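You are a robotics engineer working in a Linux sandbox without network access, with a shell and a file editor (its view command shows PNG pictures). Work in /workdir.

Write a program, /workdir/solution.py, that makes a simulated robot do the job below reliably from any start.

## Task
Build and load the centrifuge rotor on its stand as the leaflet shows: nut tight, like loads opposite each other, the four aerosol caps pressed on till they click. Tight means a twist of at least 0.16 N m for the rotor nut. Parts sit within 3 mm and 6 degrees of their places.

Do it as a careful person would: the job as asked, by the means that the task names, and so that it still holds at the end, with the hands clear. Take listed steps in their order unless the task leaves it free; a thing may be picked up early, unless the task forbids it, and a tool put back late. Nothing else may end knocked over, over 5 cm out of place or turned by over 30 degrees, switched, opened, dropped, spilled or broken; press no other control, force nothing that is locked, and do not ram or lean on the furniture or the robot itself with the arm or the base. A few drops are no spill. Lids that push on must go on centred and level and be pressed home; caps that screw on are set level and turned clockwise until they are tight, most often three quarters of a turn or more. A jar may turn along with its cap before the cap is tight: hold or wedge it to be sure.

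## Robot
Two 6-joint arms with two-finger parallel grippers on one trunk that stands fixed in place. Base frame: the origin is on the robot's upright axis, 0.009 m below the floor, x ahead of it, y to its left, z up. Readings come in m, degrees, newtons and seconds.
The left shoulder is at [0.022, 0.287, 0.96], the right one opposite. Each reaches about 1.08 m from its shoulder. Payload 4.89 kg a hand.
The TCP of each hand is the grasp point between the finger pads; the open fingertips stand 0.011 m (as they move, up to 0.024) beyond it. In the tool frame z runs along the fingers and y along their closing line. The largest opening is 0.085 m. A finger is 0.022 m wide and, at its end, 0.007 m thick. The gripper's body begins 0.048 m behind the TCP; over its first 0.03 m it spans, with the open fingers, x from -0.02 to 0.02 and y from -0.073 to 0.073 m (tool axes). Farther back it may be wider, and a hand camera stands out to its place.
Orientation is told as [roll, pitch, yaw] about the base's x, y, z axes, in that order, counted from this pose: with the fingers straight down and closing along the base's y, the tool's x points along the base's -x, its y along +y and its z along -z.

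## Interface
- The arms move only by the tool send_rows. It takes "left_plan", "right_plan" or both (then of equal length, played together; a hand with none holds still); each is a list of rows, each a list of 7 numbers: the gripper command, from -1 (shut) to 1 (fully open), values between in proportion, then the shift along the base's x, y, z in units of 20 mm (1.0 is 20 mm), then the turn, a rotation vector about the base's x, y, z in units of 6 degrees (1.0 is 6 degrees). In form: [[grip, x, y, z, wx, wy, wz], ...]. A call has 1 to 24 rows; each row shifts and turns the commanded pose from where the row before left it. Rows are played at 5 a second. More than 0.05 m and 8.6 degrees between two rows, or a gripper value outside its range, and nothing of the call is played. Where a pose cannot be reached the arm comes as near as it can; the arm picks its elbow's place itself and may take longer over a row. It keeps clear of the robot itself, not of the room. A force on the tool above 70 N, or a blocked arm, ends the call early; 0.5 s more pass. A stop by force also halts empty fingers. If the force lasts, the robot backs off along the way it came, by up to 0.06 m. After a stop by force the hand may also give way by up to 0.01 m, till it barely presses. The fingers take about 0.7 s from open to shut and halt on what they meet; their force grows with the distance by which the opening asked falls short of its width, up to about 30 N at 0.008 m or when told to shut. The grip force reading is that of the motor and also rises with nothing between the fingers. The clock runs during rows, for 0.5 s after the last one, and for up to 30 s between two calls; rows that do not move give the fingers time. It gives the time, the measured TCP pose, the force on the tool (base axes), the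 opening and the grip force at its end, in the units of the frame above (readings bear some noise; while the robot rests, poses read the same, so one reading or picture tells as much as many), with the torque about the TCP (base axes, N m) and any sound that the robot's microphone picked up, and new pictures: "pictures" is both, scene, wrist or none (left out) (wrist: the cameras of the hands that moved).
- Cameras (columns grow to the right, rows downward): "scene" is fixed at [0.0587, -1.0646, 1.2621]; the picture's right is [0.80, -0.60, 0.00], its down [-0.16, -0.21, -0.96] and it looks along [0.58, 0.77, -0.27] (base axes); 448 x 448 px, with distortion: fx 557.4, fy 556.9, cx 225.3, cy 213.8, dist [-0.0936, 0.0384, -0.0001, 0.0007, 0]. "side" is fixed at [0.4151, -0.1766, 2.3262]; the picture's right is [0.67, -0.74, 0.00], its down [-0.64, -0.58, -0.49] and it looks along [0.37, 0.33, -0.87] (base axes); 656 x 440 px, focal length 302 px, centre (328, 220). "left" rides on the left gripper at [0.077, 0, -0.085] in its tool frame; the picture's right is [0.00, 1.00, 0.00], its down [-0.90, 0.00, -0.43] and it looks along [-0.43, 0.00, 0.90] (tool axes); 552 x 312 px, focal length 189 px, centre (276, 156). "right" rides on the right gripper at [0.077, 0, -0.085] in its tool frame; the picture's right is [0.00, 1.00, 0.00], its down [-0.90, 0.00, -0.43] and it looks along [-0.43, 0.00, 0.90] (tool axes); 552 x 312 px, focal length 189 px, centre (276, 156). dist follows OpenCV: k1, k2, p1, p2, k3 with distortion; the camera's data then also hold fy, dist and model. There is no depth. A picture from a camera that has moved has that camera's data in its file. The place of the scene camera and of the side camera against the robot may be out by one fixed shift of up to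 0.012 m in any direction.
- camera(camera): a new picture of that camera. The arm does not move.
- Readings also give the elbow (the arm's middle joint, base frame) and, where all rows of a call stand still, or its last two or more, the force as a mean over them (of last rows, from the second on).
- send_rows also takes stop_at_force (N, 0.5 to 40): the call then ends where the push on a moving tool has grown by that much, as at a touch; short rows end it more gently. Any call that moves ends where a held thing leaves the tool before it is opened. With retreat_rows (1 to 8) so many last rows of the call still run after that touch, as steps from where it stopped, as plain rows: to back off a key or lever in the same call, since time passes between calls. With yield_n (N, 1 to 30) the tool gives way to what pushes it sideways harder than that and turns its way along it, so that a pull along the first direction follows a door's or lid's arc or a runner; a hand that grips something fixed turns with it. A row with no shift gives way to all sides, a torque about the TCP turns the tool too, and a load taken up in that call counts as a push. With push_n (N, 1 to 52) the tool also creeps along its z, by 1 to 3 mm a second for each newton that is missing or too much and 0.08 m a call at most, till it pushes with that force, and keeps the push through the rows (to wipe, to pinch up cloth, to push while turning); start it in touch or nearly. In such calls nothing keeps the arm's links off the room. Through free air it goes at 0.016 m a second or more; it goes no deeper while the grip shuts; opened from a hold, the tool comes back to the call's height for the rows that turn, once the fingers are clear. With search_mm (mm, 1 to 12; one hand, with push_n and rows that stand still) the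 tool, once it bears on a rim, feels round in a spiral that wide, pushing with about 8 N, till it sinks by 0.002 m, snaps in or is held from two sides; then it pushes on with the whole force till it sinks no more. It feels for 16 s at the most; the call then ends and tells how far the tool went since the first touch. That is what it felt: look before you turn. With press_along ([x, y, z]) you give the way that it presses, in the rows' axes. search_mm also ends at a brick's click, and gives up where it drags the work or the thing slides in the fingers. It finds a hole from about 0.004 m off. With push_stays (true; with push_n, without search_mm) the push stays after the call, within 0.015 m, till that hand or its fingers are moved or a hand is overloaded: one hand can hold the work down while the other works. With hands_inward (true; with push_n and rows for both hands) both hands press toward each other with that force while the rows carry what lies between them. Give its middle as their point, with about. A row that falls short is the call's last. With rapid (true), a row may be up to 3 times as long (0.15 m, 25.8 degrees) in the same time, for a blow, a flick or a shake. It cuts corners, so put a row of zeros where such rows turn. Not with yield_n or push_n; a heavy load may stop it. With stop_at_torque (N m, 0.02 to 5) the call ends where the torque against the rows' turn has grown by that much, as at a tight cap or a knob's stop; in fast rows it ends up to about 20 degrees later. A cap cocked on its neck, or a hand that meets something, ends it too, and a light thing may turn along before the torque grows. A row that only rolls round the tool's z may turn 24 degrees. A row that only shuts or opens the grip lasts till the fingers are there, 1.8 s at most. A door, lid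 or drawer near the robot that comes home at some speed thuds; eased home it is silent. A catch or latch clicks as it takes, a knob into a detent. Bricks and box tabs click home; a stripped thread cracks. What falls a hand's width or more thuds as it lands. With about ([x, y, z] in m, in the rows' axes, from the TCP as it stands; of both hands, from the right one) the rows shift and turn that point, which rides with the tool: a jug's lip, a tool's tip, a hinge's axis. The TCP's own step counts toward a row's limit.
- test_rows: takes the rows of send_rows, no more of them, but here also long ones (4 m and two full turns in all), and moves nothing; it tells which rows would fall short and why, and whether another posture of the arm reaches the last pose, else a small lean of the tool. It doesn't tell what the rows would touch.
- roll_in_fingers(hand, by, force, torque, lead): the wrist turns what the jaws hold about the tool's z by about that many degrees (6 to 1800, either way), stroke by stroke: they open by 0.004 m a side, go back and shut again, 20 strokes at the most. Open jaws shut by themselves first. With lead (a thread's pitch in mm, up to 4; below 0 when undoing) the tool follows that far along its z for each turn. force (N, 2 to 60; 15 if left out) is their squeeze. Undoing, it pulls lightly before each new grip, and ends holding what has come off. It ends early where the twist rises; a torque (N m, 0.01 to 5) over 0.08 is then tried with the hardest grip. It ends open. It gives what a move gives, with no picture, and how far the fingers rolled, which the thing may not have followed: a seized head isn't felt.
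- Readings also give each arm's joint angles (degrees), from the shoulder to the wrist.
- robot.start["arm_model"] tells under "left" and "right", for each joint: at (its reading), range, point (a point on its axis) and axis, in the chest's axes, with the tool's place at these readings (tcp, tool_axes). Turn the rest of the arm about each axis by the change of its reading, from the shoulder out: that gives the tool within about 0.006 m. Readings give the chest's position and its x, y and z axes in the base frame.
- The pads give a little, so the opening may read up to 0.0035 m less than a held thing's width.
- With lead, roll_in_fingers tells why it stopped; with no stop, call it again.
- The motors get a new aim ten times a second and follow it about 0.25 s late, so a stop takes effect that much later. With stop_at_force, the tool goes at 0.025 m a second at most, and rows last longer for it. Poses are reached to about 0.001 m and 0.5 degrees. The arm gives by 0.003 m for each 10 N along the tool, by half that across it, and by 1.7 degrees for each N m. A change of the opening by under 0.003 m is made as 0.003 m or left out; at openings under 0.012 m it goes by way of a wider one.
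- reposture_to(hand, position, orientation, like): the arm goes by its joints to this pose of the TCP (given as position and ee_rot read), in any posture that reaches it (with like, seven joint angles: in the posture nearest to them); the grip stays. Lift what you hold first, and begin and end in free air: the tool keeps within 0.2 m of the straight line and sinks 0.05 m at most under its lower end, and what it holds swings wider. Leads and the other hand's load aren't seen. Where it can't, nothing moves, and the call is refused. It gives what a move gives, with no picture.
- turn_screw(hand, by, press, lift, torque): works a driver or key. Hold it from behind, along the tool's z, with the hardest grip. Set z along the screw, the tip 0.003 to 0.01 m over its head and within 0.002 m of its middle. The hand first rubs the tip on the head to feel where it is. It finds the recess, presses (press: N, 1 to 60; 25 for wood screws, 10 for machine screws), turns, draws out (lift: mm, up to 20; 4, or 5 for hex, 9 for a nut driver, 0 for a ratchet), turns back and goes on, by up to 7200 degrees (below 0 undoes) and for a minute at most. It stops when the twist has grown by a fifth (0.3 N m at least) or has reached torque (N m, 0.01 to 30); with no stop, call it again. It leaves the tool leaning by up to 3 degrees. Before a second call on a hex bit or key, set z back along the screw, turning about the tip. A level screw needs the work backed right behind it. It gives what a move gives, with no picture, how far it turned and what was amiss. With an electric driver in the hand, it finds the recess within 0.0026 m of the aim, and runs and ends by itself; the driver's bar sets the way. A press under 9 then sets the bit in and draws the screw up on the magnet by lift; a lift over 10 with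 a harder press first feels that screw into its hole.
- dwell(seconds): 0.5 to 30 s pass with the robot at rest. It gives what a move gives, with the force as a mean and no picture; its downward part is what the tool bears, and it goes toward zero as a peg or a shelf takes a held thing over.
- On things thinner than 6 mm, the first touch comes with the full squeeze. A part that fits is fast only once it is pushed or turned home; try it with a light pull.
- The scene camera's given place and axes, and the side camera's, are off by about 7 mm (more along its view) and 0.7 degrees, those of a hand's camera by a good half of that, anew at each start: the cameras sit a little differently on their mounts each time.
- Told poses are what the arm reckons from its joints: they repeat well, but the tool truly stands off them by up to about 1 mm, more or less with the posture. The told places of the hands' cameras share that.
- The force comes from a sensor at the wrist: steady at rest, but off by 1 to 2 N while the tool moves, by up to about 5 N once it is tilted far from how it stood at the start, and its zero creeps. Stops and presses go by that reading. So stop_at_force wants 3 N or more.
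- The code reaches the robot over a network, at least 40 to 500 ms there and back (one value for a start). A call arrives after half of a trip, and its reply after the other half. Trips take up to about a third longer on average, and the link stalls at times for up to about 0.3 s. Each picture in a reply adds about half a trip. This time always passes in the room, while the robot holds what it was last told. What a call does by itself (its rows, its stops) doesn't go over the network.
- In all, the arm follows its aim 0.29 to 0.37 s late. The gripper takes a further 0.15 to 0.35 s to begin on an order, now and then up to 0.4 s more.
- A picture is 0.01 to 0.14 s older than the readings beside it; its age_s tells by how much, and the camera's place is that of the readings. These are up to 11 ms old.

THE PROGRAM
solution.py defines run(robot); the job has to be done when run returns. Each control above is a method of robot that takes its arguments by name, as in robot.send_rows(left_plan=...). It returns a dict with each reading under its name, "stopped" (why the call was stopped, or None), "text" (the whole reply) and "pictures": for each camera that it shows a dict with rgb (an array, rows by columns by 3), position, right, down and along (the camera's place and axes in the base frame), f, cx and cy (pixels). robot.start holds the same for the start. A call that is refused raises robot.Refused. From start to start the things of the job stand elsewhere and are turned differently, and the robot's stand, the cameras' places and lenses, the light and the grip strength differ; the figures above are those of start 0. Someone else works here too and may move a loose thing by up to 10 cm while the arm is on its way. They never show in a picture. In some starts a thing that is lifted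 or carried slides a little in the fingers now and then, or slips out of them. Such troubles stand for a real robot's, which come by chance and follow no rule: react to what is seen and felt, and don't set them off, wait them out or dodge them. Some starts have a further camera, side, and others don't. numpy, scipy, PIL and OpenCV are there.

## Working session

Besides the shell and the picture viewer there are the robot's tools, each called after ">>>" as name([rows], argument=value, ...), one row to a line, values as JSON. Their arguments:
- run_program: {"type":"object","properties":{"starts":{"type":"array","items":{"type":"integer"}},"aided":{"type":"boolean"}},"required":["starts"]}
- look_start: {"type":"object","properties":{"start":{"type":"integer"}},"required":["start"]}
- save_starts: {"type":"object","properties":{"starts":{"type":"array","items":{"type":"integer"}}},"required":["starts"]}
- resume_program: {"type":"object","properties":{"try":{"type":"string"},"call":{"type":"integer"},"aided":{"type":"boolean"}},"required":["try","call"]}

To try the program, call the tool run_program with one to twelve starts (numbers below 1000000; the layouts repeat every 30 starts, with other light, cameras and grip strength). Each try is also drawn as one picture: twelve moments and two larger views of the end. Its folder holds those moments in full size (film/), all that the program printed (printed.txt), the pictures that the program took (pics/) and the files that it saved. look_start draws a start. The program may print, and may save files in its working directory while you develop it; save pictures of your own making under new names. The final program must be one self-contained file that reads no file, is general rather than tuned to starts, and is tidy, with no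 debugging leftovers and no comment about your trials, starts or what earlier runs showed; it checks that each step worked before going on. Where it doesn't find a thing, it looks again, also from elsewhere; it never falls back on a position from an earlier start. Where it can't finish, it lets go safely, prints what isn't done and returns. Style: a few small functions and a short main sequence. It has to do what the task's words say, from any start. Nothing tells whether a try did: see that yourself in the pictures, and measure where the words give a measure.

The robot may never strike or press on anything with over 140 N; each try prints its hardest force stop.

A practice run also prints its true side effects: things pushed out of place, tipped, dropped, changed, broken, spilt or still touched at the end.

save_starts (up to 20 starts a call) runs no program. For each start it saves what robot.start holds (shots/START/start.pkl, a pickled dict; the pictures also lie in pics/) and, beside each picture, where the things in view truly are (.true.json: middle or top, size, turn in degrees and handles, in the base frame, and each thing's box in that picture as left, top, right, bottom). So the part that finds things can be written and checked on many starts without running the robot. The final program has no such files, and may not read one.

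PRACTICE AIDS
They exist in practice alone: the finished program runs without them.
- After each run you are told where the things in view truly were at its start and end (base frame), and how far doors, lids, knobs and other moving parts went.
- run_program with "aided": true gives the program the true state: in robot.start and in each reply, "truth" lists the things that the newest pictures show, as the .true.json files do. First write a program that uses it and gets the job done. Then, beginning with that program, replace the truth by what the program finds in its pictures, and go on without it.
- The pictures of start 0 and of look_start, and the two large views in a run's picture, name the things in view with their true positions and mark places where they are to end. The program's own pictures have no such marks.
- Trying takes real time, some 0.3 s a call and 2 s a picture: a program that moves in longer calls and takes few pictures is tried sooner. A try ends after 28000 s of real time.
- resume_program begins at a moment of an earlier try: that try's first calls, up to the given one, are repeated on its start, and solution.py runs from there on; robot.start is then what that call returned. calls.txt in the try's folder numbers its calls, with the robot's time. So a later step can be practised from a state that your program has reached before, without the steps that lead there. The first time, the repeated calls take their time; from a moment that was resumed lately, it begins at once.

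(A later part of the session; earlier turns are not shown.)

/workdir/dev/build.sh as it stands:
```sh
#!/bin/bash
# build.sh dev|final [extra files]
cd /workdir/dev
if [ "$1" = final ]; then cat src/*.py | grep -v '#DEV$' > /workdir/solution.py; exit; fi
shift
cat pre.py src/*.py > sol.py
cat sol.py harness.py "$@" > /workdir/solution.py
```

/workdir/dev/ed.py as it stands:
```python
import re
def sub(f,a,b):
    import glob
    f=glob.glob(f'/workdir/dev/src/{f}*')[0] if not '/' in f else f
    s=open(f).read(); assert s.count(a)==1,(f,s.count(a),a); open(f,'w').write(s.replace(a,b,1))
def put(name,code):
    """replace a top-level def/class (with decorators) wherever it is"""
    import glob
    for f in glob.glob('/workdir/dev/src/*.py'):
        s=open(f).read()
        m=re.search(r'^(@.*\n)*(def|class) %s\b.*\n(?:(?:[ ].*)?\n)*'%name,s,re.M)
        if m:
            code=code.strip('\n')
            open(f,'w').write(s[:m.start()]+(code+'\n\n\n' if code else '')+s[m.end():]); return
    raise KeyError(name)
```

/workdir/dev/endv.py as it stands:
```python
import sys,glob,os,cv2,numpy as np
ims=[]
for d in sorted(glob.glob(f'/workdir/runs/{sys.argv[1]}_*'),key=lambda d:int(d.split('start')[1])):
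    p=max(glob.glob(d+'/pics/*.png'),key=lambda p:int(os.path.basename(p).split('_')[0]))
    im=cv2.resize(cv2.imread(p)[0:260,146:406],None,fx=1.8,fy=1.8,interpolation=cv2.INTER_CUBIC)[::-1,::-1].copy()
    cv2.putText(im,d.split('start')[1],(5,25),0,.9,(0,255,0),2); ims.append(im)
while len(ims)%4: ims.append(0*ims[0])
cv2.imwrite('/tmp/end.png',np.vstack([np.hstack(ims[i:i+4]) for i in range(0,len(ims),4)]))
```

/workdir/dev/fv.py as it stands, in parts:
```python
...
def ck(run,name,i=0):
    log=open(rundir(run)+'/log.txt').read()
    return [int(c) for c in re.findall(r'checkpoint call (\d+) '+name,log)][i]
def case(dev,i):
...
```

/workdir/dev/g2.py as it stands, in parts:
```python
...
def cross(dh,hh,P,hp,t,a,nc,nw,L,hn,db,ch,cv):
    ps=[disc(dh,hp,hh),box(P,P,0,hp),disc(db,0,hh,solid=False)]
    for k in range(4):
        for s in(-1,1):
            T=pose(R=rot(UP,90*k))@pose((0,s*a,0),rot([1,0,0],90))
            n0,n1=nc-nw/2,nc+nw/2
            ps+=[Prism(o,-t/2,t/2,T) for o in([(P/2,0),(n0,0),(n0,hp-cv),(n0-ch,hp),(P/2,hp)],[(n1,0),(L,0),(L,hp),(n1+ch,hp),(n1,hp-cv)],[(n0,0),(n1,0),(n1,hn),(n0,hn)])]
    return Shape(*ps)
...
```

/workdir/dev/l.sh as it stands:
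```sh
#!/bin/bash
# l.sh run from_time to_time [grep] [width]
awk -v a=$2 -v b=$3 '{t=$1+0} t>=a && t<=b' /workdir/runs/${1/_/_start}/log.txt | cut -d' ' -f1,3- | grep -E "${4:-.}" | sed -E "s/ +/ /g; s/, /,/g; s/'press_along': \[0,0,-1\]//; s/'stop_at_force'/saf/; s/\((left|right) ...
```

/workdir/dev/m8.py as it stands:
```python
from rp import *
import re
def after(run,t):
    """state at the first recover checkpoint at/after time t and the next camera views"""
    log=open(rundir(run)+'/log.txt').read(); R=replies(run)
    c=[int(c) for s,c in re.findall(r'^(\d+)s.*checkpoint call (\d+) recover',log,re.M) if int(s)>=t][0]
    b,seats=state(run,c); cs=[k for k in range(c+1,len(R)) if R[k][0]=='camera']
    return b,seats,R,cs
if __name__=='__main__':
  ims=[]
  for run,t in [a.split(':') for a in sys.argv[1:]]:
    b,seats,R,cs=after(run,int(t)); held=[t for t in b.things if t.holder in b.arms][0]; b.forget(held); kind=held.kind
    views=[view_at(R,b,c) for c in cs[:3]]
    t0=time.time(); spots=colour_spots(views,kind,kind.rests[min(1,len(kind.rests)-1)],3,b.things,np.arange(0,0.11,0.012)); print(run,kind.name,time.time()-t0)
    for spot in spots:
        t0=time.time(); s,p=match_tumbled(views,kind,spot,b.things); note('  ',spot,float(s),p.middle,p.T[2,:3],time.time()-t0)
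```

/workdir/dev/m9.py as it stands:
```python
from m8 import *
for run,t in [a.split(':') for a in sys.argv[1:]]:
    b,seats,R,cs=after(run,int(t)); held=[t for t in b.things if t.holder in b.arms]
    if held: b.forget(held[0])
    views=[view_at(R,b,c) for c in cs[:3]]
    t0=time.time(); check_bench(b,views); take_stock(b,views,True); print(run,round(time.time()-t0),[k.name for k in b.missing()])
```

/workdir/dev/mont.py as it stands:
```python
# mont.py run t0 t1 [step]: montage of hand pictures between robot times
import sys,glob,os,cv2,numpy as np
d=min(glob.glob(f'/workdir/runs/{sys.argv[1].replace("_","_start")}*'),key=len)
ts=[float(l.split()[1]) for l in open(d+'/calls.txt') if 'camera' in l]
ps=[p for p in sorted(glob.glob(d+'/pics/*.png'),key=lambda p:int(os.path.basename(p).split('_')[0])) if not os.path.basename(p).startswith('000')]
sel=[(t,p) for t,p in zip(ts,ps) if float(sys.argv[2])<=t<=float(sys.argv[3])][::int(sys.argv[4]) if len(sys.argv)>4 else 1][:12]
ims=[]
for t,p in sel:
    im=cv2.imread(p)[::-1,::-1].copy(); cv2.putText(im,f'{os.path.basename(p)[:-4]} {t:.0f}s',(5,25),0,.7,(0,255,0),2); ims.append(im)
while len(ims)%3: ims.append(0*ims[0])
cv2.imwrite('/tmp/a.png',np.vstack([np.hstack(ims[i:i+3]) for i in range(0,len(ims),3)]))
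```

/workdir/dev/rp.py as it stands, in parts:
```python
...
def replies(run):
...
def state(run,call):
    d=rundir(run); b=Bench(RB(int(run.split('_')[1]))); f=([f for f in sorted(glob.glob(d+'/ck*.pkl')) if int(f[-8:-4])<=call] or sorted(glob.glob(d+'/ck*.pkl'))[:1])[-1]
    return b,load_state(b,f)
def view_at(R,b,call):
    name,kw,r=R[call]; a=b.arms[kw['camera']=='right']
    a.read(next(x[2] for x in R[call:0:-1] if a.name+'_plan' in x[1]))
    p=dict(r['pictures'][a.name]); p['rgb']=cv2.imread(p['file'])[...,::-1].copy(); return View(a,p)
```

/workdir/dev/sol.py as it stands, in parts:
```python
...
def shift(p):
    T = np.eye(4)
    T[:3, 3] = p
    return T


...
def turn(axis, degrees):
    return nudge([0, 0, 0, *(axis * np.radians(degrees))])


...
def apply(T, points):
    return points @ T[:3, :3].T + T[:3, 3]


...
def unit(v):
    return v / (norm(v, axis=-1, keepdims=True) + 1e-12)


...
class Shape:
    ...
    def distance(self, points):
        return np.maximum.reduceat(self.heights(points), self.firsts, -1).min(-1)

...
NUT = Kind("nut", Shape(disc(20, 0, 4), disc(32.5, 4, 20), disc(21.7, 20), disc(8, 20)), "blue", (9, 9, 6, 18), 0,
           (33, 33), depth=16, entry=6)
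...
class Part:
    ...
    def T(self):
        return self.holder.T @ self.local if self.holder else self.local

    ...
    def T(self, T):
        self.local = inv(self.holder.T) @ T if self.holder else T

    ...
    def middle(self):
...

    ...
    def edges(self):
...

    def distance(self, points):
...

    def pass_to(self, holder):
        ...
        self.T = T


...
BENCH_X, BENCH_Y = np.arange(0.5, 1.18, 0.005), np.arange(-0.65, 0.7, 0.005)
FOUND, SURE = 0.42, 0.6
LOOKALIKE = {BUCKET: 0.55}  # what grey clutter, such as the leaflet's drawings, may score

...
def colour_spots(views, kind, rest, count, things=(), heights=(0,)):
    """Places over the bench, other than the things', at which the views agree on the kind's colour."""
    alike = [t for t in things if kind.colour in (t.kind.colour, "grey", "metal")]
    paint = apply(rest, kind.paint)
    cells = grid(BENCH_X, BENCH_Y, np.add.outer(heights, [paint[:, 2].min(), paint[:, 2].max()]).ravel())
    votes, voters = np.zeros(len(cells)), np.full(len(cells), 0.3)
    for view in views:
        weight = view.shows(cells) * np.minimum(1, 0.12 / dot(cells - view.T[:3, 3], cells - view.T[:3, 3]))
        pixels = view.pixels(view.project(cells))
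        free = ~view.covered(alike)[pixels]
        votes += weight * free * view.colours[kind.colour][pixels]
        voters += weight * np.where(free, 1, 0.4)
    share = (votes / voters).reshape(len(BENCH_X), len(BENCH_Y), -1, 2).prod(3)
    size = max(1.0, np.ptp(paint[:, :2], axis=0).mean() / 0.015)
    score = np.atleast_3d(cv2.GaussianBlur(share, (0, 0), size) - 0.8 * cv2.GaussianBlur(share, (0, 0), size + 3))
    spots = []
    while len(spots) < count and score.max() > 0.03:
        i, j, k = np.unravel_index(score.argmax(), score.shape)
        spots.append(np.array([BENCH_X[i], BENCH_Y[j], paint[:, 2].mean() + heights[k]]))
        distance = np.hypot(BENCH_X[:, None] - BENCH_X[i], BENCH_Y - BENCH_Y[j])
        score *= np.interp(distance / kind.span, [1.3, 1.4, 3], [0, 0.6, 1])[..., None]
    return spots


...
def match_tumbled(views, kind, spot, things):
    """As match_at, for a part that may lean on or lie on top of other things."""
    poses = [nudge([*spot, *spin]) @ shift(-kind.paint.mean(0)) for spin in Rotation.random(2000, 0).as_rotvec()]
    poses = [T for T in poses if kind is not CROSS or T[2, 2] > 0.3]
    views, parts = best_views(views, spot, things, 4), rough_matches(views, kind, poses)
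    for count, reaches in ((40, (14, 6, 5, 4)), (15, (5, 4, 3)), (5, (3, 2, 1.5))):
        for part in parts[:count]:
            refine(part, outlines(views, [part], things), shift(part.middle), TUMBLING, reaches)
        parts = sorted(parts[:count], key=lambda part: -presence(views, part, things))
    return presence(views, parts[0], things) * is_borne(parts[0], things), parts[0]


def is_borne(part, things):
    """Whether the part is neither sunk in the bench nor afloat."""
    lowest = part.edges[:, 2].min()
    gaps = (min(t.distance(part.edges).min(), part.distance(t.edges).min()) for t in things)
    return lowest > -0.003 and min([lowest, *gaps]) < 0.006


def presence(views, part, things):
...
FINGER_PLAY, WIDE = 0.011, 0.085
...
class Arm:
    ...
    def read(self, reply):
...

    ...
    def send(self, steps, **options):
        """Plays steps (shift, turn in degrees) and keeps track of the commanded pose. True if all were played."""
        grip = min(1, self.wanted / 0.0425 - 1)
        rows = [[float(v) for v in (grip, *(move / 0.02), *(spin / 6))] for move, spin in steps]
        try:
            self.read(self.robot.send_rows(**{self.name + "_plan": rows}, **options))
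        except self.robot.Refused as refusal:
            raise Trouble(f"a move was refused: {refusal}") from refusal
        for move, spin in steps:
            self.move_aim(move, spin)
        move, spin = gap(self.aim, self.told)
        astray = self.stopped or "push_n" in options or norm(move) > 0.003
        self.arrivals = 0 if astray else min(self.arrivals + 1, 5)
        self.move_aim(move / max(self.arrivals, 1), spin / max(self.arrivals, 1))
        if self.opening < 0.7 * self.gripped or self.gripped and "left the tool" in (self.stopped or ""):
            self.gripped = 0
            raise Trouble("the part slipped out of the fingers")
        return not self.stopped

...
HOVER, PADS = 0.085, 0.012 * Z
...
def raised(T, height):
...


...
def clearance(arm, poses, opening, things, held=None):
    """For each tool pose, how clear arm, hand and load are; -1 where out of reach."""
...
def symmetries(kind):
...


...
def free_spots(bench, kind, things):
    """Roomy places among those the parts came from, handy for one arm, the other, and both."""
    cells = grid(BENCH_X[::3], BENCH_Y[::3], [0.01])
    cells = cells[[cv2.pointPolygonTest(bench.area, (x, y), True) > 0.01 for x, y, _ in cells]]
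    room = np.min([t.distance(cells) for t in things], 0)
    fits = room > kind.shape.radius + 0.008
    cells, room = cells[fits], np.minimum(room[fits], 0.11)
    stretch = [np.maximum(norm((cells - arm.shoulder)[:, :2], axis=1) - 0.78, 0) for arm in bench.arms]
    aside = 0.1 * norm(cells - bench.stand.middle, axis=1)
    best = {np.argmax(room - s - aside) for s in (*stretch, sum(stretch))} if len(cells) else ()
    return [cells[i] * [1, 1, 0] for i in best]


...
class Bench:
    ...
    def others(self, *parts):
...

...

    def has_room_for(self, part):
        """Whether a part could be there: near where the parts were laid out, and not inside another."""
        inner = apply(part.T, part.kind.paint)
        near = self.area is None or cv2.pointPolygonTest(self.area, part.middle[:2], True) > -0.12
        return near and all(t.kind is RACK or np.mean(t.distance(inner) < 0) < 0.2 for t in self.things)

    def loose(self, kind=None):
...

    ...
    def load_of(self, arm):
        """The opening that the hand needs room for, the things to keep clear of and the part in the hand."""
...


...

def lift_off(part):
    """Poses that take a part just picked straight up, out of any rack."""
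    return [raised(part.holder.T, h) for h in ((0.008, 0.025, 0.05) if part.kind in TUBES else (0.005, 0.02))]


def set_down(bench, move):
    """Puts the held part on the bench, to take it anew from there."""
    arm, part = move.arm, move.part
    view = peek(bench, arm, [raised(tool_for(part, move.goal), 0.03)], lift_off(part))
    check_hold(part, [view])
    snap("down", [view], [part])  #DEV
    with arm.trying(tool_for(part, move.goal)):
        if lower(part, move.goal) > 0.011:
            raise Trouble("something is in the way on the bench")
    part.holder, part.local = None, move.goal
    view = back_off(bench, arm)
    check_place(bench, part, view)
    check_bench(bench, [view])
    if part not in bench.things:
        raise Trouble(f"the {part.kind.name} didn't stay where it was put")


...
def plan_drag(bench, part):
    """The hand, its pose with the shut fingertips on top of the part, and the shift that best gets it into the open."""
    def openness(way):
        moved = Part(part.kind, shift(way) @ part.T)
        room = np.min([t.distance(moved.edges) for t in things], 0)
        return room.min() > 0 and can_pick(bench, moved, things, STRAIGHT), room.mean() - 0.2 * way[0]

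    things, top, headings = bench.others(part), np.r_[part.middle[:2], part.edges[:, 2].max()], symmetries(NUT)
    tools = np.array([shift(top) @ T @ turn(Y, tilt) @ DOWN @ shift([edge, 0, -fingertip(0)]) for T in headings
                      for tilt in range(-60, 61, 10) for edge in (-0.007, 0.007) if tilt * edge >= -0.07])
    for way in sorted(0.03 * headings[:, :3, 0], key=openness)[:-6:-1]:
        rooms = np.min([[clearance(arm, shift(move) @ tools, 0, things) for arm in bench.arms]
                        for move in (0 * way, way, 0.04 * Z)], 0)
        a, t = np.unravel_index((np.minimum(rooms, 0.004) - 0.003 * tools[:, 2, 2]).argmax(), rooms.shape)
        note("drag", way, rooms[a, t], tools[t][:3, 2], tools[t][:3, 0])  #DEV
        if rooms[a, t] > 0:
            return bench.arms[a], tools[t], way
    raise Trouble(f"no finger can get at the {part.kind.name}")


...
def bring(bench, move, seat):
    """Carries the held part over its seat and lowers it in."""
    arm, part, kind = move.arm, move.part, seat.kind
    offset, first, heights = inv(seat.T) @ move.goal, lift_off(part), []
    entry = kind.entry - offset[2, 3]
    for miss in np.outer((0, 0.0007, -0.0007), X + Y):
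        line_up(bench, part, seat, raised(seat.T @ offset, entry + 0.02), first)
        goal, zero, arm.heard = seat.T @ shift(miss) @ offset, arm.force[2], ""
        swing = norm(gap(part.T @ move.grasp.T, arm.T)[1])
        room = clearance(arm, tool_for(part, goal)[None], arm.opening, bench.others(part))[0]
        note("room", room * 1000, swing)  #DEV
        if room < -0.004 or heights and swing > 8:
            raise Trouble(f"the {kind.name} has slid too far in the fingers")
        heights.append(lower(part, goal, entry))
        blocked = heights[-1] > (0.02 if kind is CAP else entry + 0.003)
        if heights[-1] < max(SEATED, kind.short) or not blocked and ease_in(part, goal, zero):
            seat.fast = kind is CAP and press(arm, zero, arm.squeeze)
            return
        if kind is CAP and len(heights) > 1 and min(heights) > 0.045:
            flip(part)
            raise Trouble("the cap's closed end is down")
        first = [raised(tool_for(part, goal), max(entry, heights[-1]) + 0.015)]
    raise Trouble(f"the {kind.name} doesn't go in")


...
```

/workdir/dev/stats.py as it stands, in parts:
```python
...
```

View /tmp/a.png

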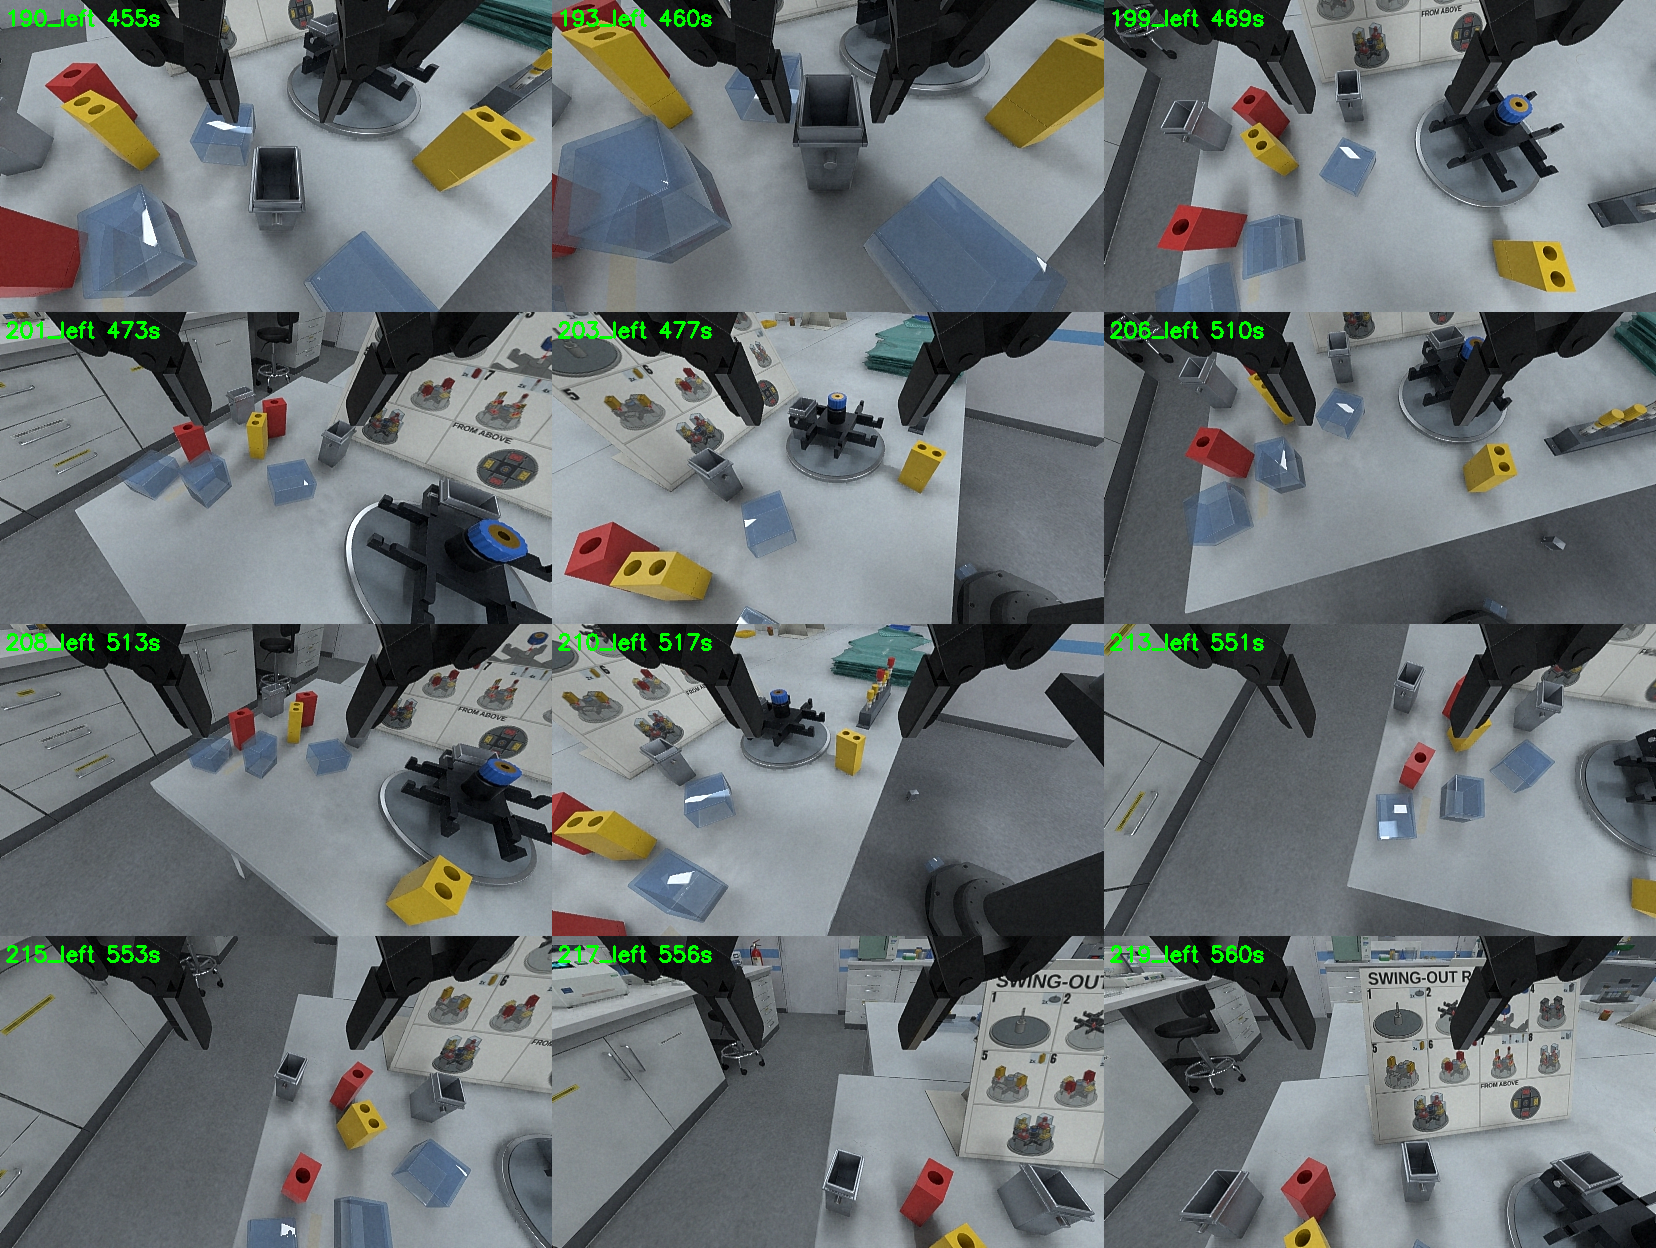

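```bash
cd /workdir/dev && ./l.sh 027_124 462 500 . 190 | tail -14; echo; ./l.sh 027_121 455 495 . 190 | tail -18;  grep -h "plan bucket\|plan aside bucket" /workdir/runs/027_start124/log.txt | cut -c1-120; grep -c "eased" /workdir/runs/02[1347]_*/log.txt | awk -F: '$2>1' | cut -c15-; python3 mont.py 027_124 465 500
```

```text
475s [41] target cross [-0.5 -0.1 0. ] [0.0,0.0,0.3] 0.708
475s room 7.91 0.493
478s #214 l15 {saf: 4} [839.5 -63.9 895.8] [-0.3,-50.1,-90.9] F [1.1,-0.3,0.4] o 0.042 38.1 STOP row 6 : touch
478s lowered [-0.4 0. 56. ] [-0.0,0.2,-0.0]
496s #215 l3 {push 4.1,,'search_mm': 4} [842.1 -67.4 891.9] [0.2,-50.2,-92.3] F [1.8,1.1,2.8] o 0.042 38.4 the left tool went since the first touch: [0.0025,-0.0036,-0.0039]
496s eased [ 2.5 -3.6 52.1] [-0.1,-0.1,-1.0]
498s #216 l6 [783.6 -64.2 922.8] [-0.1,-31.0,-90.9] F [-0.1,-1.3,-1.1] o 0.042 38.2 
499s #218 l3 [839.3 -64.4 916.3] [0.1,-49.9,-91.2] F [0.6,-0.2,-1.8] o 0.042 38.1 
499s hold 0.329 [-0.1 -0.2 -0. ] [0.1,0.2,-0.1] 0.6 [ 1.3 -0.2 0.7] [-0.0,-11.0,0.3] SLID
499s [42] held
499s [43] target cross [-0.4 0.7 0. ] [0.0,0.0,2.5] 0.657
499s room 8.46 10.9
499s !! TROUBLE the bucket has slid too far in the fingers
499s == checkpoint call 219 recover

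465s #182 l16 [ 847. -125.7 921.3] [0.0,-17.6,1.1] F [-0.8,0.4,-0.2] o 0.0418 36.2 
468s #184 l4 [885. -96.7 920.8] [-0.2,-30.0,1.6] F [-1.3,-0.3,-0.9] o 0.0418 36.6 
468s hold 0.881 [ 0.3 -0.3 -0. ] [0.0,-0.3,-0.2] 0.789 [-0. -0.6 0.7] [0.1,0.1,0.1] 
468s [29] held
468s [30] target cross [ 0.2 -0.5 0. ] [0.0,0.0,-0.3] 0.753
468s room 7.19 0.395
472s #186 l15 {saf: 4} [885.4 -97. 900.5] [-0.2,-29.8,1.1] F [0.5,0.7,0.5] o 0.0418 36.8 STOP row 8 : touch
472s lowered [ 0.3 0.5 55.2] [-0.2,-0.2,0.0]
490s #187 l3 {push 5.1,,'search_mm': 4} [882.8 -91. 896.5] [0.4,-29.3,1.1] F [-0.5,-1.8,4.0] o 0.0418 36.4 the left tool went since the first touch: [-0.0024,0.0061,-0.0041]
490s eased [-3.1 7.3 51.2] [0.3,0.3,0.3]
492s #188 l5 [ 847.7 -124.6 918.8] [0.3,-17.4,0.8] F [-0.6,0.0,-1.2] o 0.0418 36.7 
494s #190 l2 [884.9 -97.6 920. ] [0.0,-29.5,1.0] F [-1.4,-0.1,-1.7] o 0.0418 36.2 
494s hold 0.405 [ 0.1 -0. -0.1] [0.0,1.7,-0.1] 0.712 [-1.3 0.4 0.7] [-0.1,10.7,0.0] SLID
494s [31] held
494s [32] target cross [ 0.3 -0.3 0. ] [0.0,0.0,-3.5] 0.711
494s room 8.47 10.3
494s !! TROUBLE the bucket has slid too far in the fingers
494s == checkpoint call 191 recover
317s cpu18 plan bucket 7.56 left (42, 0, 0) [849.6 316.1   0. ] [680. -50.   0.] False
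349s cpu19 plan bucket 4.27 right (58, 30, 0) [680.5 -49.4  -0. ] [983.  -73.8  16.1] True
373s cpu20 plan bucket 4.31 right (58, 30, 0) [ 688.2 -114.4    0. ] [983.  -73.8  16.1] True
400s cpu22 plan bucket 4.13 left (42, 20, 0) [856.2 154.    0. ] [912.1  -0.9  16.1] True
431s cpu23 plan bucket 5.3 left (42, 40, 0) [970.6 227.9   0. ] [ 910.4 -144.4   16.1] True
457s cpu25 plan bucket 6.17 left (42, 50, 0) [1067.1  197.4    0. ] [839.9 -71.5  16.1] True
502s cpu27 plan aside bucket 3.74 left (42, 0, 0) [839.3 -86.7 149.2] [680. -50.   0.] False
523s cpu28 plan bucket 3.97 right (58, 0, 0) [680.  -49.6  -0. ] [839.1 -74.5  16.1] True
021_start73/log.txt:4
021_start76/log.txt:7
021_start77/log.txt:2
021_start80/log.txt:5
021_start81/log.txt:6
021_start82/log.txt:5
021_start83/log.txt:2
021_start84/log.txt:3
021_start85/log.txt:2
023_start86/log.txt:2
023_start87/log.txt:3
023_start88/log.txt:7
023_start89/log.txt:3
023_start90/log.txt:2
023_start91/log.txt:3
023_start92/log.txt:3
023_start94/log.txt:5
023_start95/log.txt:9
023_start96/log.txt:4
023_start97/log.txt:2
024_start100/log.txt:4
024_start101/log.txt:2
024_start102/log.txt:4
024_start103/log.txt:4
024_start105/log.txt:4
024_start106/log.txt:2
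024_start107/log.txt:7
024_start109/log.txt:3
024_start93/log.txt:3
024_start98/log.txt:6
027_start121/log.txt:7
027_start122/log.txt:3
027_start123/log.txt:5
027_start124/log.txt:3
027_start126/log.txt:8
027_start127/log.txt:2
027_start128/log.txt:4
027_start129/log.txt:2
027_start132/log.txt:3
```

View /tmp/a.png

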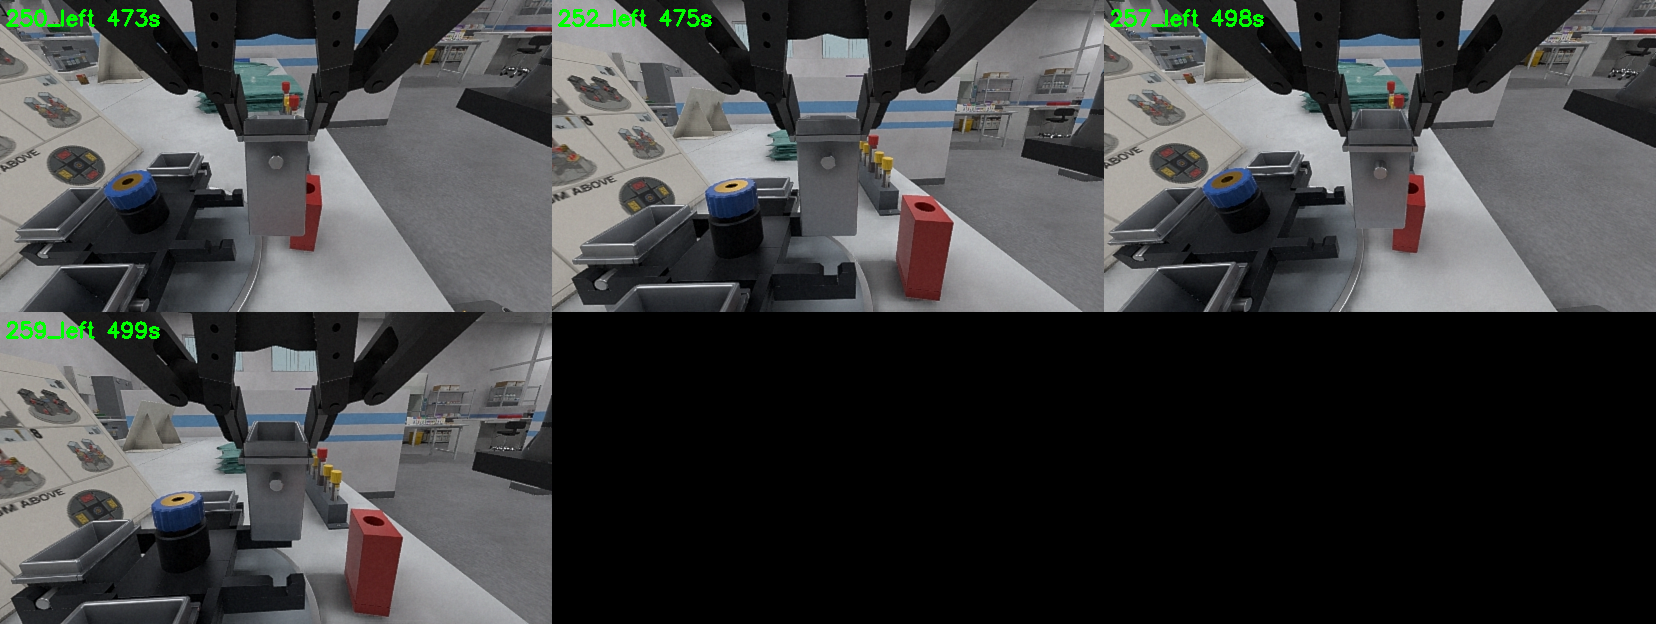

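```bash
cd /workdir/dev && cat > q23.py <<'EOF'
import glob,re,collections,numpy as np
S=collections.defaultdict(list); N=collections.Counter()
num=lambda s:[float(x) for x in re.findall(r'-?\d+\.?\d*',s)]
for f in sorted(glob.glob('/workdir/runs/0*/log.txt')):
    run=f.split('/')[3]
    if int(run[:3])<15: continue
    key=None
    for l in open(f):
        if m:=re.search(r' plan ([a-z ]+) [\d.]+ (\w+) \((\d+), (-?\d+).*(True|False)',l): key=(m[1],int(m[3])); tilt=m[4]; N[key]+=m[5]=='True'
        if ' lowered ' in l: low=num(l.split('lowered')[1].split(']')[0])
        if ' eased ' in l and key[0]!='cross':
            e=num(l.split('eased')[1].split(']')[0]); S[key].append((run[1:3]+'_'+run[9:],tilt,round(low[2]),round(e[2])))
for k,v in S.items(): print(k,N[k],len(v),'failed:',[x for x in v if x[3]>8], 'ok from',sorted(x[2] for x in v if x[3]<=8)[::max(1,len(v)//8)])
print(N)
EOF
python3 q23.py; cat > q24.py <<'EOF'
from fv import *
sol.note=lambda *a:None
num=lambda s:[float(x) for x in re.findall(r'-?\d+\.?\d*',s)]
for f in sorted(glob.glob('/workdir/runs/0*/log.txt')):
    run=f.split('/')[3].replace('start','')
    if int(run[:3])<15 or int(run[:3])in(17,19,20,22): continue
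    L=open(f).read().split('\n')
    for i,l in enumerate(L):
        if 'slipped out' not in l: continue
        c=int(re.search(r'call (\d+)',L[i+1])[1]); b,_=state(run,c); p=[t for t in b.things if t.holder in b.arms][0]
        fo=next((k for k in L[i:i+80] if ' found '+p.kind.name in k),None)
        land=np.array(num(fo.split('[')[1]))/1000 if fo else np.full(3,np.nan)
        d=land-p.middle; x=unit(p.holder.T[:3,0]*[1,1,0]); y=np.cross(Z,x)
        print(run,p.kind.name,'height %.0f'%(p.edges[:,2].min()*1000),'inside %.0f'%(1000*cv2.pointPolygonTest(b.area,p.middle[:2],True)),'went %.0f %.0f'%(d@x*1000,d@y*1000))
EOF
python3 q24.py
```

```text
('cap', 58) 285 157 failed: [] ok from [2, 4, 4, 5, 6, 6, 6, 7, 10]
('nut', 33) 80 9 failed: [] ok from [3, 3, 4, 4, 4, 4, 5, 5, 6]
('red tube', 19) 142 5 failed: [('24_93', '20', 70, 68)] ok from [54, 54, 69, 70]
('bucket', 42) 170 18 failed: [('16_66', '20', 55, 51), ('18_64', '50', 55, 48), ('18_64', '50', 55, 47), ('18_64', '50', 55, 50), ('23_92', '10', 10, 10), ('24_106', '40', 55, 49), ('24_98', '30', 55, 9), ('27_121', '30', 55, 51), ('27_124', '50', 56, 52)] ok from [54, 55, 55, 55, 57]
('yellow tube', 16) 289 34 failed: [('21_76', '10', 49, 48), ('23_95', '40', 52, 50), ('23_95', '40', 52, 51), ('23_95', '40', 52, 50)] ok from [25, 49, 49, 50, 50, 52, 52, 52]
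('yellow adapter', 29) 111 6 failed: [] ok from [32, 47, 57, 60, 60, 64]
('red adapter', 45) 117 13 failed: [] ok from [4, 6, 41, 42, 44, 45, 56, 56, 58, 58, 58, 61, 62]
('cap', 42) 22 4 failed: [] ok from [4, 5, 5, 6]
('yellow adapter', 45) 38 3 failed: [] ok from [22, 24, 59]
('bucket', 58) 143 6 failed: [] ok from [4, 54, 55, 55, 55, 55]
Counter({('yellow tube', 16): 289, ('cap', 58): 285, ('bucket', 42): 170, ('bucket', 58): 143, ('red tube', 19): 142, ('red adapter', 45): 117, ('yellow adapter', 29): 111, ('cross', 35): 85, ('nut', 33): 80, ('yellow adapter', 45): 38, ('red adapter', 29): 29, ('cap', 42): 22, ('bucket', 35): 0, ('cap', 69): 0, ('aside cap', 59): 0, ('aside red adapter', 45): 0, ('aside bucket', 42): 0, ('bucket', 51): 0, ('aside yellow tube', 16): 0, ('aside yellow adapter', 29): 0, ('aside yellow tube', 17): 0, ('aside yellow adapter', 45): 0, ('aside bucket', 58): 0, ('aside bucket', 59): 0, ('aside cap', 58): 0, ('aside cap', 65): 0, ('aside bucket', 61): 0, ('yellow tube', 13): 0, ('bucket', 74): 0})
015_42 cap height 109 inside -1 went 4 2
016_47 nut height 141 inside 64 went 34 61
016_48 yellow tube height 119 inside 96 went -42 97
016_52 nut height 115 inside 34 went 16 28
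016_52 red adapter height 123 inside 67 went 145 -49
016_55 cap height 86 inside 85 went 121 -97
018_67 cross height 140 inside 160 went -17 96
018_70 bucket height 108 inside 110 went 49 -6
018_71 bucket height 138 inside 142 went 17 21
018_71 cap height 149 inside 73 went 92 -100
018_75 cross height 124 inside 128 went 4 73
021_77 yellow adapter height 115 inside 0 went nan nan
021_80 cross height 137 inside 43 went 7 79
021_80 cap height 152 inside 24 went 2 -16
021_84 yellow tube height 116 inside 19 went 1 0
023_86 yellow adapter height 108 inside 47 went 0 -9
023_92 red adapter height 110 inside 110 went 60 -51
023_92 cap height 171 inside 132 went -8 138
023_94 cap height 167 inside 79 went -6 -12
023_95 cross height 140 inside 14 went 15 75
023_95 cross height 137 inside 62 went 4 79
023_95 yellow tube height 147 inside 135 went 50 100
023_96 red adapter height 126 inside 0 went 71 -8
023_96 cap height 30 inside 12 went -57 -3
024_104 yellow adapter height 191 inside 45 went 59 -2
024_93 yellow adapter height 81 inside 8 went 2 63
024_93 yellow adapter height 113 inside 56 went -2 75
024_93 cap height 159 inside 166 went 2 -46
024_98 yellow tube height 94 inside 46 went -3 1
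026_115 yellow adapter height 108 inside 2 went -16 -52
026_115 yellow adapter height 94 inside 83 went -57 34
026_119 cap height 173 inside 148 went -132 11
027_125 cross height 137 inside 79 went 4 100
027_125 bucket height 145 inside 130 went -239 -79
027_125 bucket height 125 inside 1 went -1 58
027_126 yellow tube height 102 inside 95 went -28 18
027_129 cross height 118 inside 146 went 71 16
027_129 bucket height 109 inside -9 went -3 -50
027_129 cap height 154 inside 114 went 27 -9
027_130 bucket height 109 inside 3 went 14 -1
027_130 bucket height 81 inside 101 went -10 -127
027_130 yellow adapter height 92 inside 56 went nan nan
```

```bash
cd /workdir/dev && python3 endv.py 027 && python3 mont.py 027_130 600 625 && python3 stats.py 027 2>&1 | tail -15 | cut -c1-200
```

```text
adapter -50: 1ex1; 0: 1x6; 10: 1x15; 20: 1x9; 30: 1x9; 40: 1x1
bucket -40: 1x1; 0: 1x5; 10: 1x20 1ex1; 20: 1x8; 30: 1x6 1ex1; 40: 1x2 1ex2; 50: 1x1 1ex1; 60: 1x1
cap -50: 1x4 1ex8; -40: 1x1; 10: 1x3; 20: 1x2; 30: 1x4 1ex3; 40: 1x3 1ex2; 50: 1ex5; 60: 1x1 1ex3 2ex1
cross 10: 1x9; 20: 1x1; 30: 1x1 1ex1
nut 0: 1x1 1ex1; 10: 1x8; 30: 1ex1; 40: 1ex1
tube 0: 1x6; 10: 1x21 1ex4; 20: 1x20 1ex1; 30: 1x5 1ex1; 40: 1x2
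```

View /tmp/a.png

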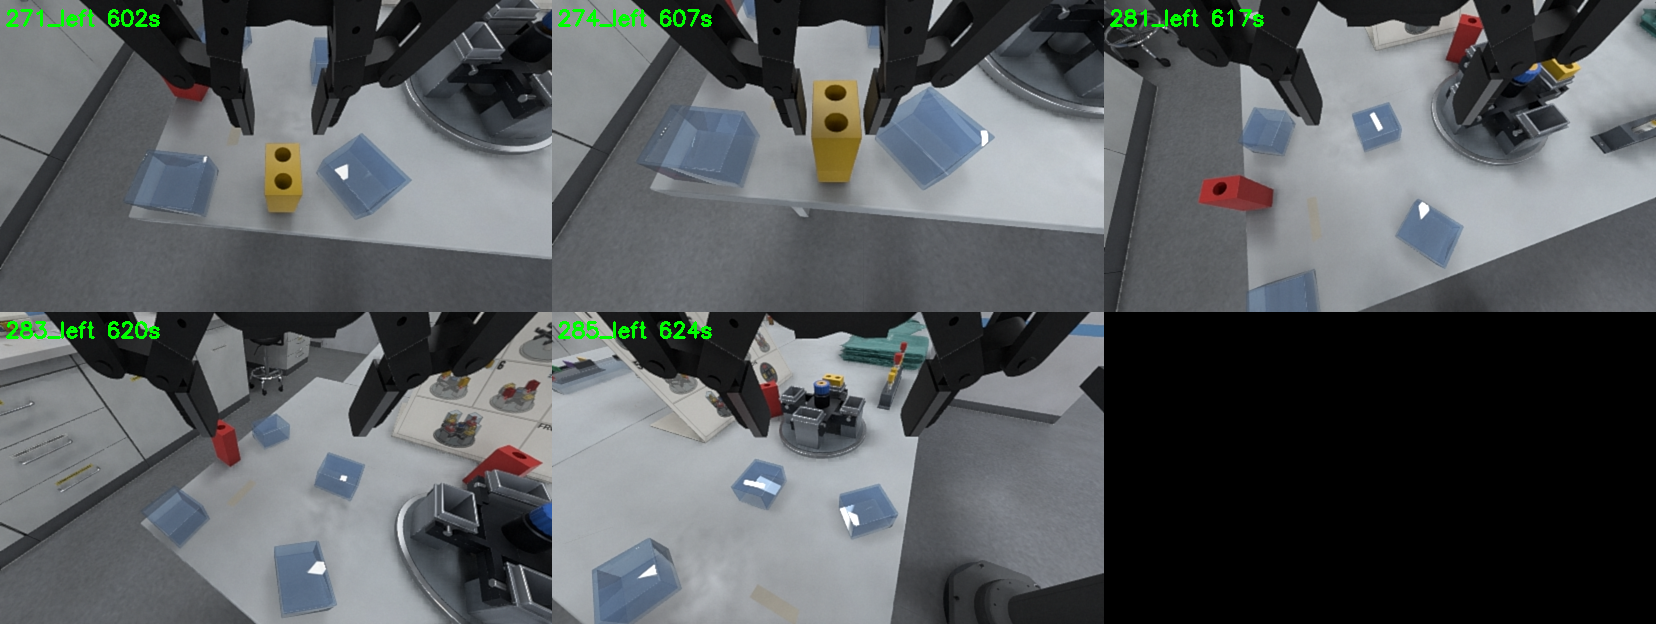

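```bash
cd /workdir/dev && cat > /tmp/e.py <<'EOF'
import sys; sys.path.insert(0,'/workdir/dev')
from ed import *
put('lift_off','''
def lift_off(bench, part):
    """Poses that take a part just picked up out of any rack, or else up and in from the bench's edge."""
    def worth(way):
        return min(bench.margin(part.middle + way), 0.13) - 0.3 * norm(way)

    arm = part.holder
    if part.kind in TUBES:
        return [raised(arm.T, height) for height in (0.008, 0.025, 0.05)]
    up, ways = raised(arm.T, 0.02), HEADINGS[:, None, :3, 0] * np.arange(0, 0.17, 0.01)[:, None]
    rooms = np.array([clearance(arm, np.array([shift(way) @ up for way in ray]), *bench.load_of(arm)) for ray in ways])
    clear = np.minimum.accumulate(rooms, 1) >= min(rooms[0, 0] - 1e-4, 0.008)
    return [raised(arm.T, 0.005), up, shift(max(ways[clear], key=worth)) @ up]
''')
sub('8_','0.03)], lift_off(part))','0.03)], lift_off(bench, part))')
sub('8_','move.goal, lift_off(part), []','move.goal, lift_off(bench, part), []')
sub('8_','''    things, top, headings = bench.others(part), np.r_[part.middle[:2], part.edges[:, 2].max()], symmetries(NUT)
''','''    things, top = bench.others(part), np.r_[part.middle[:2], part.edges[:, 2].max()]
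''')
sub('8_','for T in headings','for T in HEADINGS')
sub('8_','0.03 * headings','0.03 * HEADINGS')
sub('4_','''FOUND, SURE = 0.42, 0.6
''','''HEADINGS = np.array([turn(Z, angle) for angle in range(0, 360, 15)])
FOUND, SURE = 0.42, 0.6
''')
sub('7_','''    def has_room_for(self, part):''','''    def margin(self, point):
        """How far inside the area where the parts were laid out a point lies."""
        return cv2.pointPolygonTest(self.area, point[:2], True)

    def has_room_for(self, part):''')
sub('7_','cv2.pointPolygonTest(self.area, part.middle[:2], True) > -0.12','self.margin(part.middle) > -0.12')
sub('6_','cv2.pointPolygonTest(bench.area, (x, y), True) > 0.01 for x, y, _ in cells','bench.margin(cell) > 0.01 for cell in cells')
put('is_borne','''
def is_borne(part, things):
    """Whether the part isn't sunk in the bench, and touches something under or around its middle."""
    touches = [a.edges[b.distance(a.edges) < 0.006] for thing in things for a, b in ((part, thing), (thing, part))]
    feet = np.concatenate([part.edges[part.edges[:, 2] < 0.006], *touches]) - part.middle
    return part.edges[:, 2].min() > -0.003 and (feet @ HEADINGS[:, :3, 0].T).max(0, initial=-1).min() > -0.012
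''')
sub('4_','''if kind.colour in (t.kind.colour, "grey", "metal")]''','''if kind.colour in (t.kind.colour, "grey", "metal") or t.kind is NUT]''')
EOF
python3 /tmp/e.py && ./build.sh dev && cat > q25.py <<'EOF'
from fv import *
sol.note=lambda *a:None
out=[];T=[]
for d in sorted(glob.glob('/workdir/runs/027_*'))+['/workdir/runs/021_start77']:
    run=os.path.basename(d).replace('start',''); L=open(d+'/log.txt').read().split('\n'); R=replies(run); row=[]
    for i,l in enumerate(L):
        if '] close' not in l: continue
        c=next(int(m[1]) for k in L[i::-1] if (m:=re.search(r' #(\d+) ',k)))+1
        b,_=state(run,c-1); v=view_at(R,b,c); a=v.arm
        tcp=apply(a.T,PADS); p=min(b.loose() or [b.stand],key=lambda p:p.distance(tcp))
        if p.distance(tcp)>0.01 or p.kind in TUBES: continue
        a.opening-=FINGER_PLAY; a.wanted=0; p.pass_to(a); t0=time.time(); way=lift_off(b,p); T.append(time.time()-t0)
        e=way[-1][:3,3]-way[1][:3,3]; row.append((round(b.margin(p.middle)*100),round(b.margin(p.middle+e)*100)))
    print(run,' '.join(f'{a}>{b}' for a,b in row)); out+=row
out=np.array(out); print([(out<k).mean(0).round(2) for k in (3,6,10)],np.mean(T))
EOF
python3 q25.py; timeout 400 python3 m9.py 021_80:80 023_95:120 027_125:465 016_52:590 016_55:970 2>&1 | grep -v "mouth\|rivals\|doubt" | cut -c1-130
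```

```text
027_121 0>5 8>11 0>4 0>7 10>13 2>7 0>8 0>9 7>13 1>11 0>13 10>13 0>4 0>10 10>11
027_122 0>7 0>9 8>12 0>2 14>14 0>1 1>14 2>13 2>13 14>14 0>13 1>6 5>12 0>14
027_123 0>6 0>6 0>4 -4>5 0>6 0>3 1>11 4>13 2>13 20>20 6>13 12>13 8>13 0>13 0>13 11>13 2>6
027_124 0>5 0>2 0>11 2>4 14>14 2>13 0>7 1>13 1>14 0>2 8>12 11>13 7>8 0>6 8>13 5>13
027_125 0>12 4>13 0>5 0>6 10>13 0>6 0>8 -5>4
027_126 0>1 0>1 13>13 4>13 2>13 0>9 1>11 0>3 0>9 5>13 8>11 0>9 16>16 5>11
027_127 0>9 0>6 7>13 8>13 14>14 0>13 0>13 0>6 1>11 0>12 11>14 1>5 0>13 16>16
027_128 0>6 2>10 0>3 0>8 16>16 0>12 3>13 9>13 8>14 0>13 9>13 0>5 8>13 0>10
027_129 0>11 10>11 4>7 0>6 9>11 7>13 -2>11 1>4 7>13 13>13 3>13 11>13 0>13 0>3 0>1 0>8 14>14
027_130 0>6 0>5 7>13 0>12 -1>11 10>13 0>10 3>13 11>13 0>13
027_131 0>7 12>13 0>3 14>14 1>13 2>13 0>11 1>5 8>13 0>4 4>13 0>7 0>11 9>13
027_132 0>7 9>11 0>8 0>10 7>13 7>13 3>12 0>10 5>13 1>13 15>15 4>7 0>10 0>13
021_77 0>10 0>7 9>12 10>13 4>13 0>12 0>11 0>6
[array([0.61, 0.04]), array([0.7 , 0.15]), array([0.85, 0.36])] 0.0748036425454276
tumbled cross [ 900. -215.   50.] 0 [ 906.9 -217.1   41.5]
tumbled cross [ 895. -210.   74.] 0 [ 906.8 -218.6   70. ]
tumbled cross [ 880. -175.   14.] 0 [ 874.9 -163.2   14.8]
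tumbled cross [ 870. -185.   74.] 0 [ 880.5 -178.1   88.9]
tumbled cross [ 935. -250.   14.] 0 [ 913.3 -231.8   19. ]
tumbled cross [1055. -165.   74.] 0 [1053.7 -167.2   70.3]
021_80 74 ['cross']
tumbled cross [875. -80.  50.] 0.752 [884.6 -85.3  32. ]
found cross 0.752 1 [884.6 -85.3  32. ] [-77.1 -56.9 995.4]
023_95 29 []
tumbled bucket [570. 240.  32.] 0 [578.6 249.7  38.5]
tumbled bucket [590. 255.  80.] 0 [579.6 265.6  76.5]
tumbled bucket [1040.  190.   56.] 0.584 [1052.1  184.    48.1]
tumbled bucket [1015.  195.   80.] 0 [1005.1  187.    83.6]
tumbled bucket [595. 260.  68.] 0 [573.8 255.1  62.8]
tumbled bucket [1010.  470.  128.] 0 [1014.4  472.2  144.5]
tumbled cap [830.   60.   57.1] 0.413 [835.6  59.7  54.4]
tumbled cap [770.   90.   93.1] 0.301 [778.   84.7  98.8]
tumbled cap [810.  80.  69.] 0.346 [820.2  81.7  67.8]
tumbled cap [820.   80.   81.1] 0.338 [821.8  76.5  81.5]
tumbled cap [855.   20.   21.1] 0 [855.  20.  21.]
tumbled cap [810.  120.  105.1] 0 [802.  123.5 117.5]
027_125 114 ['bucket', 'cap']
found red adapter 0.843 1 [623.4 472.3  14.4] [-1000.     0.     0.]
016_52 1 []
tumbled cap [710. 260.  69.] 0 [709.2 272.6  56.5]
tumbled cap [715.  260.   81.1] 0 [712.6 259.2  66.6]
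tumbled cap [725.  300.   21.1] 0.706 [720.1 296.7  20.7]
tumbled cap [695.  240.   93.1] 0 [701.5 252.4 107.4]
tumbled cap [800.   10.   21.1] 0 [778.5   1.8  29.6]
tumbled cap [785.   50.   81.1] 0.267 [778.6  61.2  83.2]
found cap 0.735 0.705 [720.1 296.5  21.1] [-1000.     0.     0.]
016_55 44 []
```

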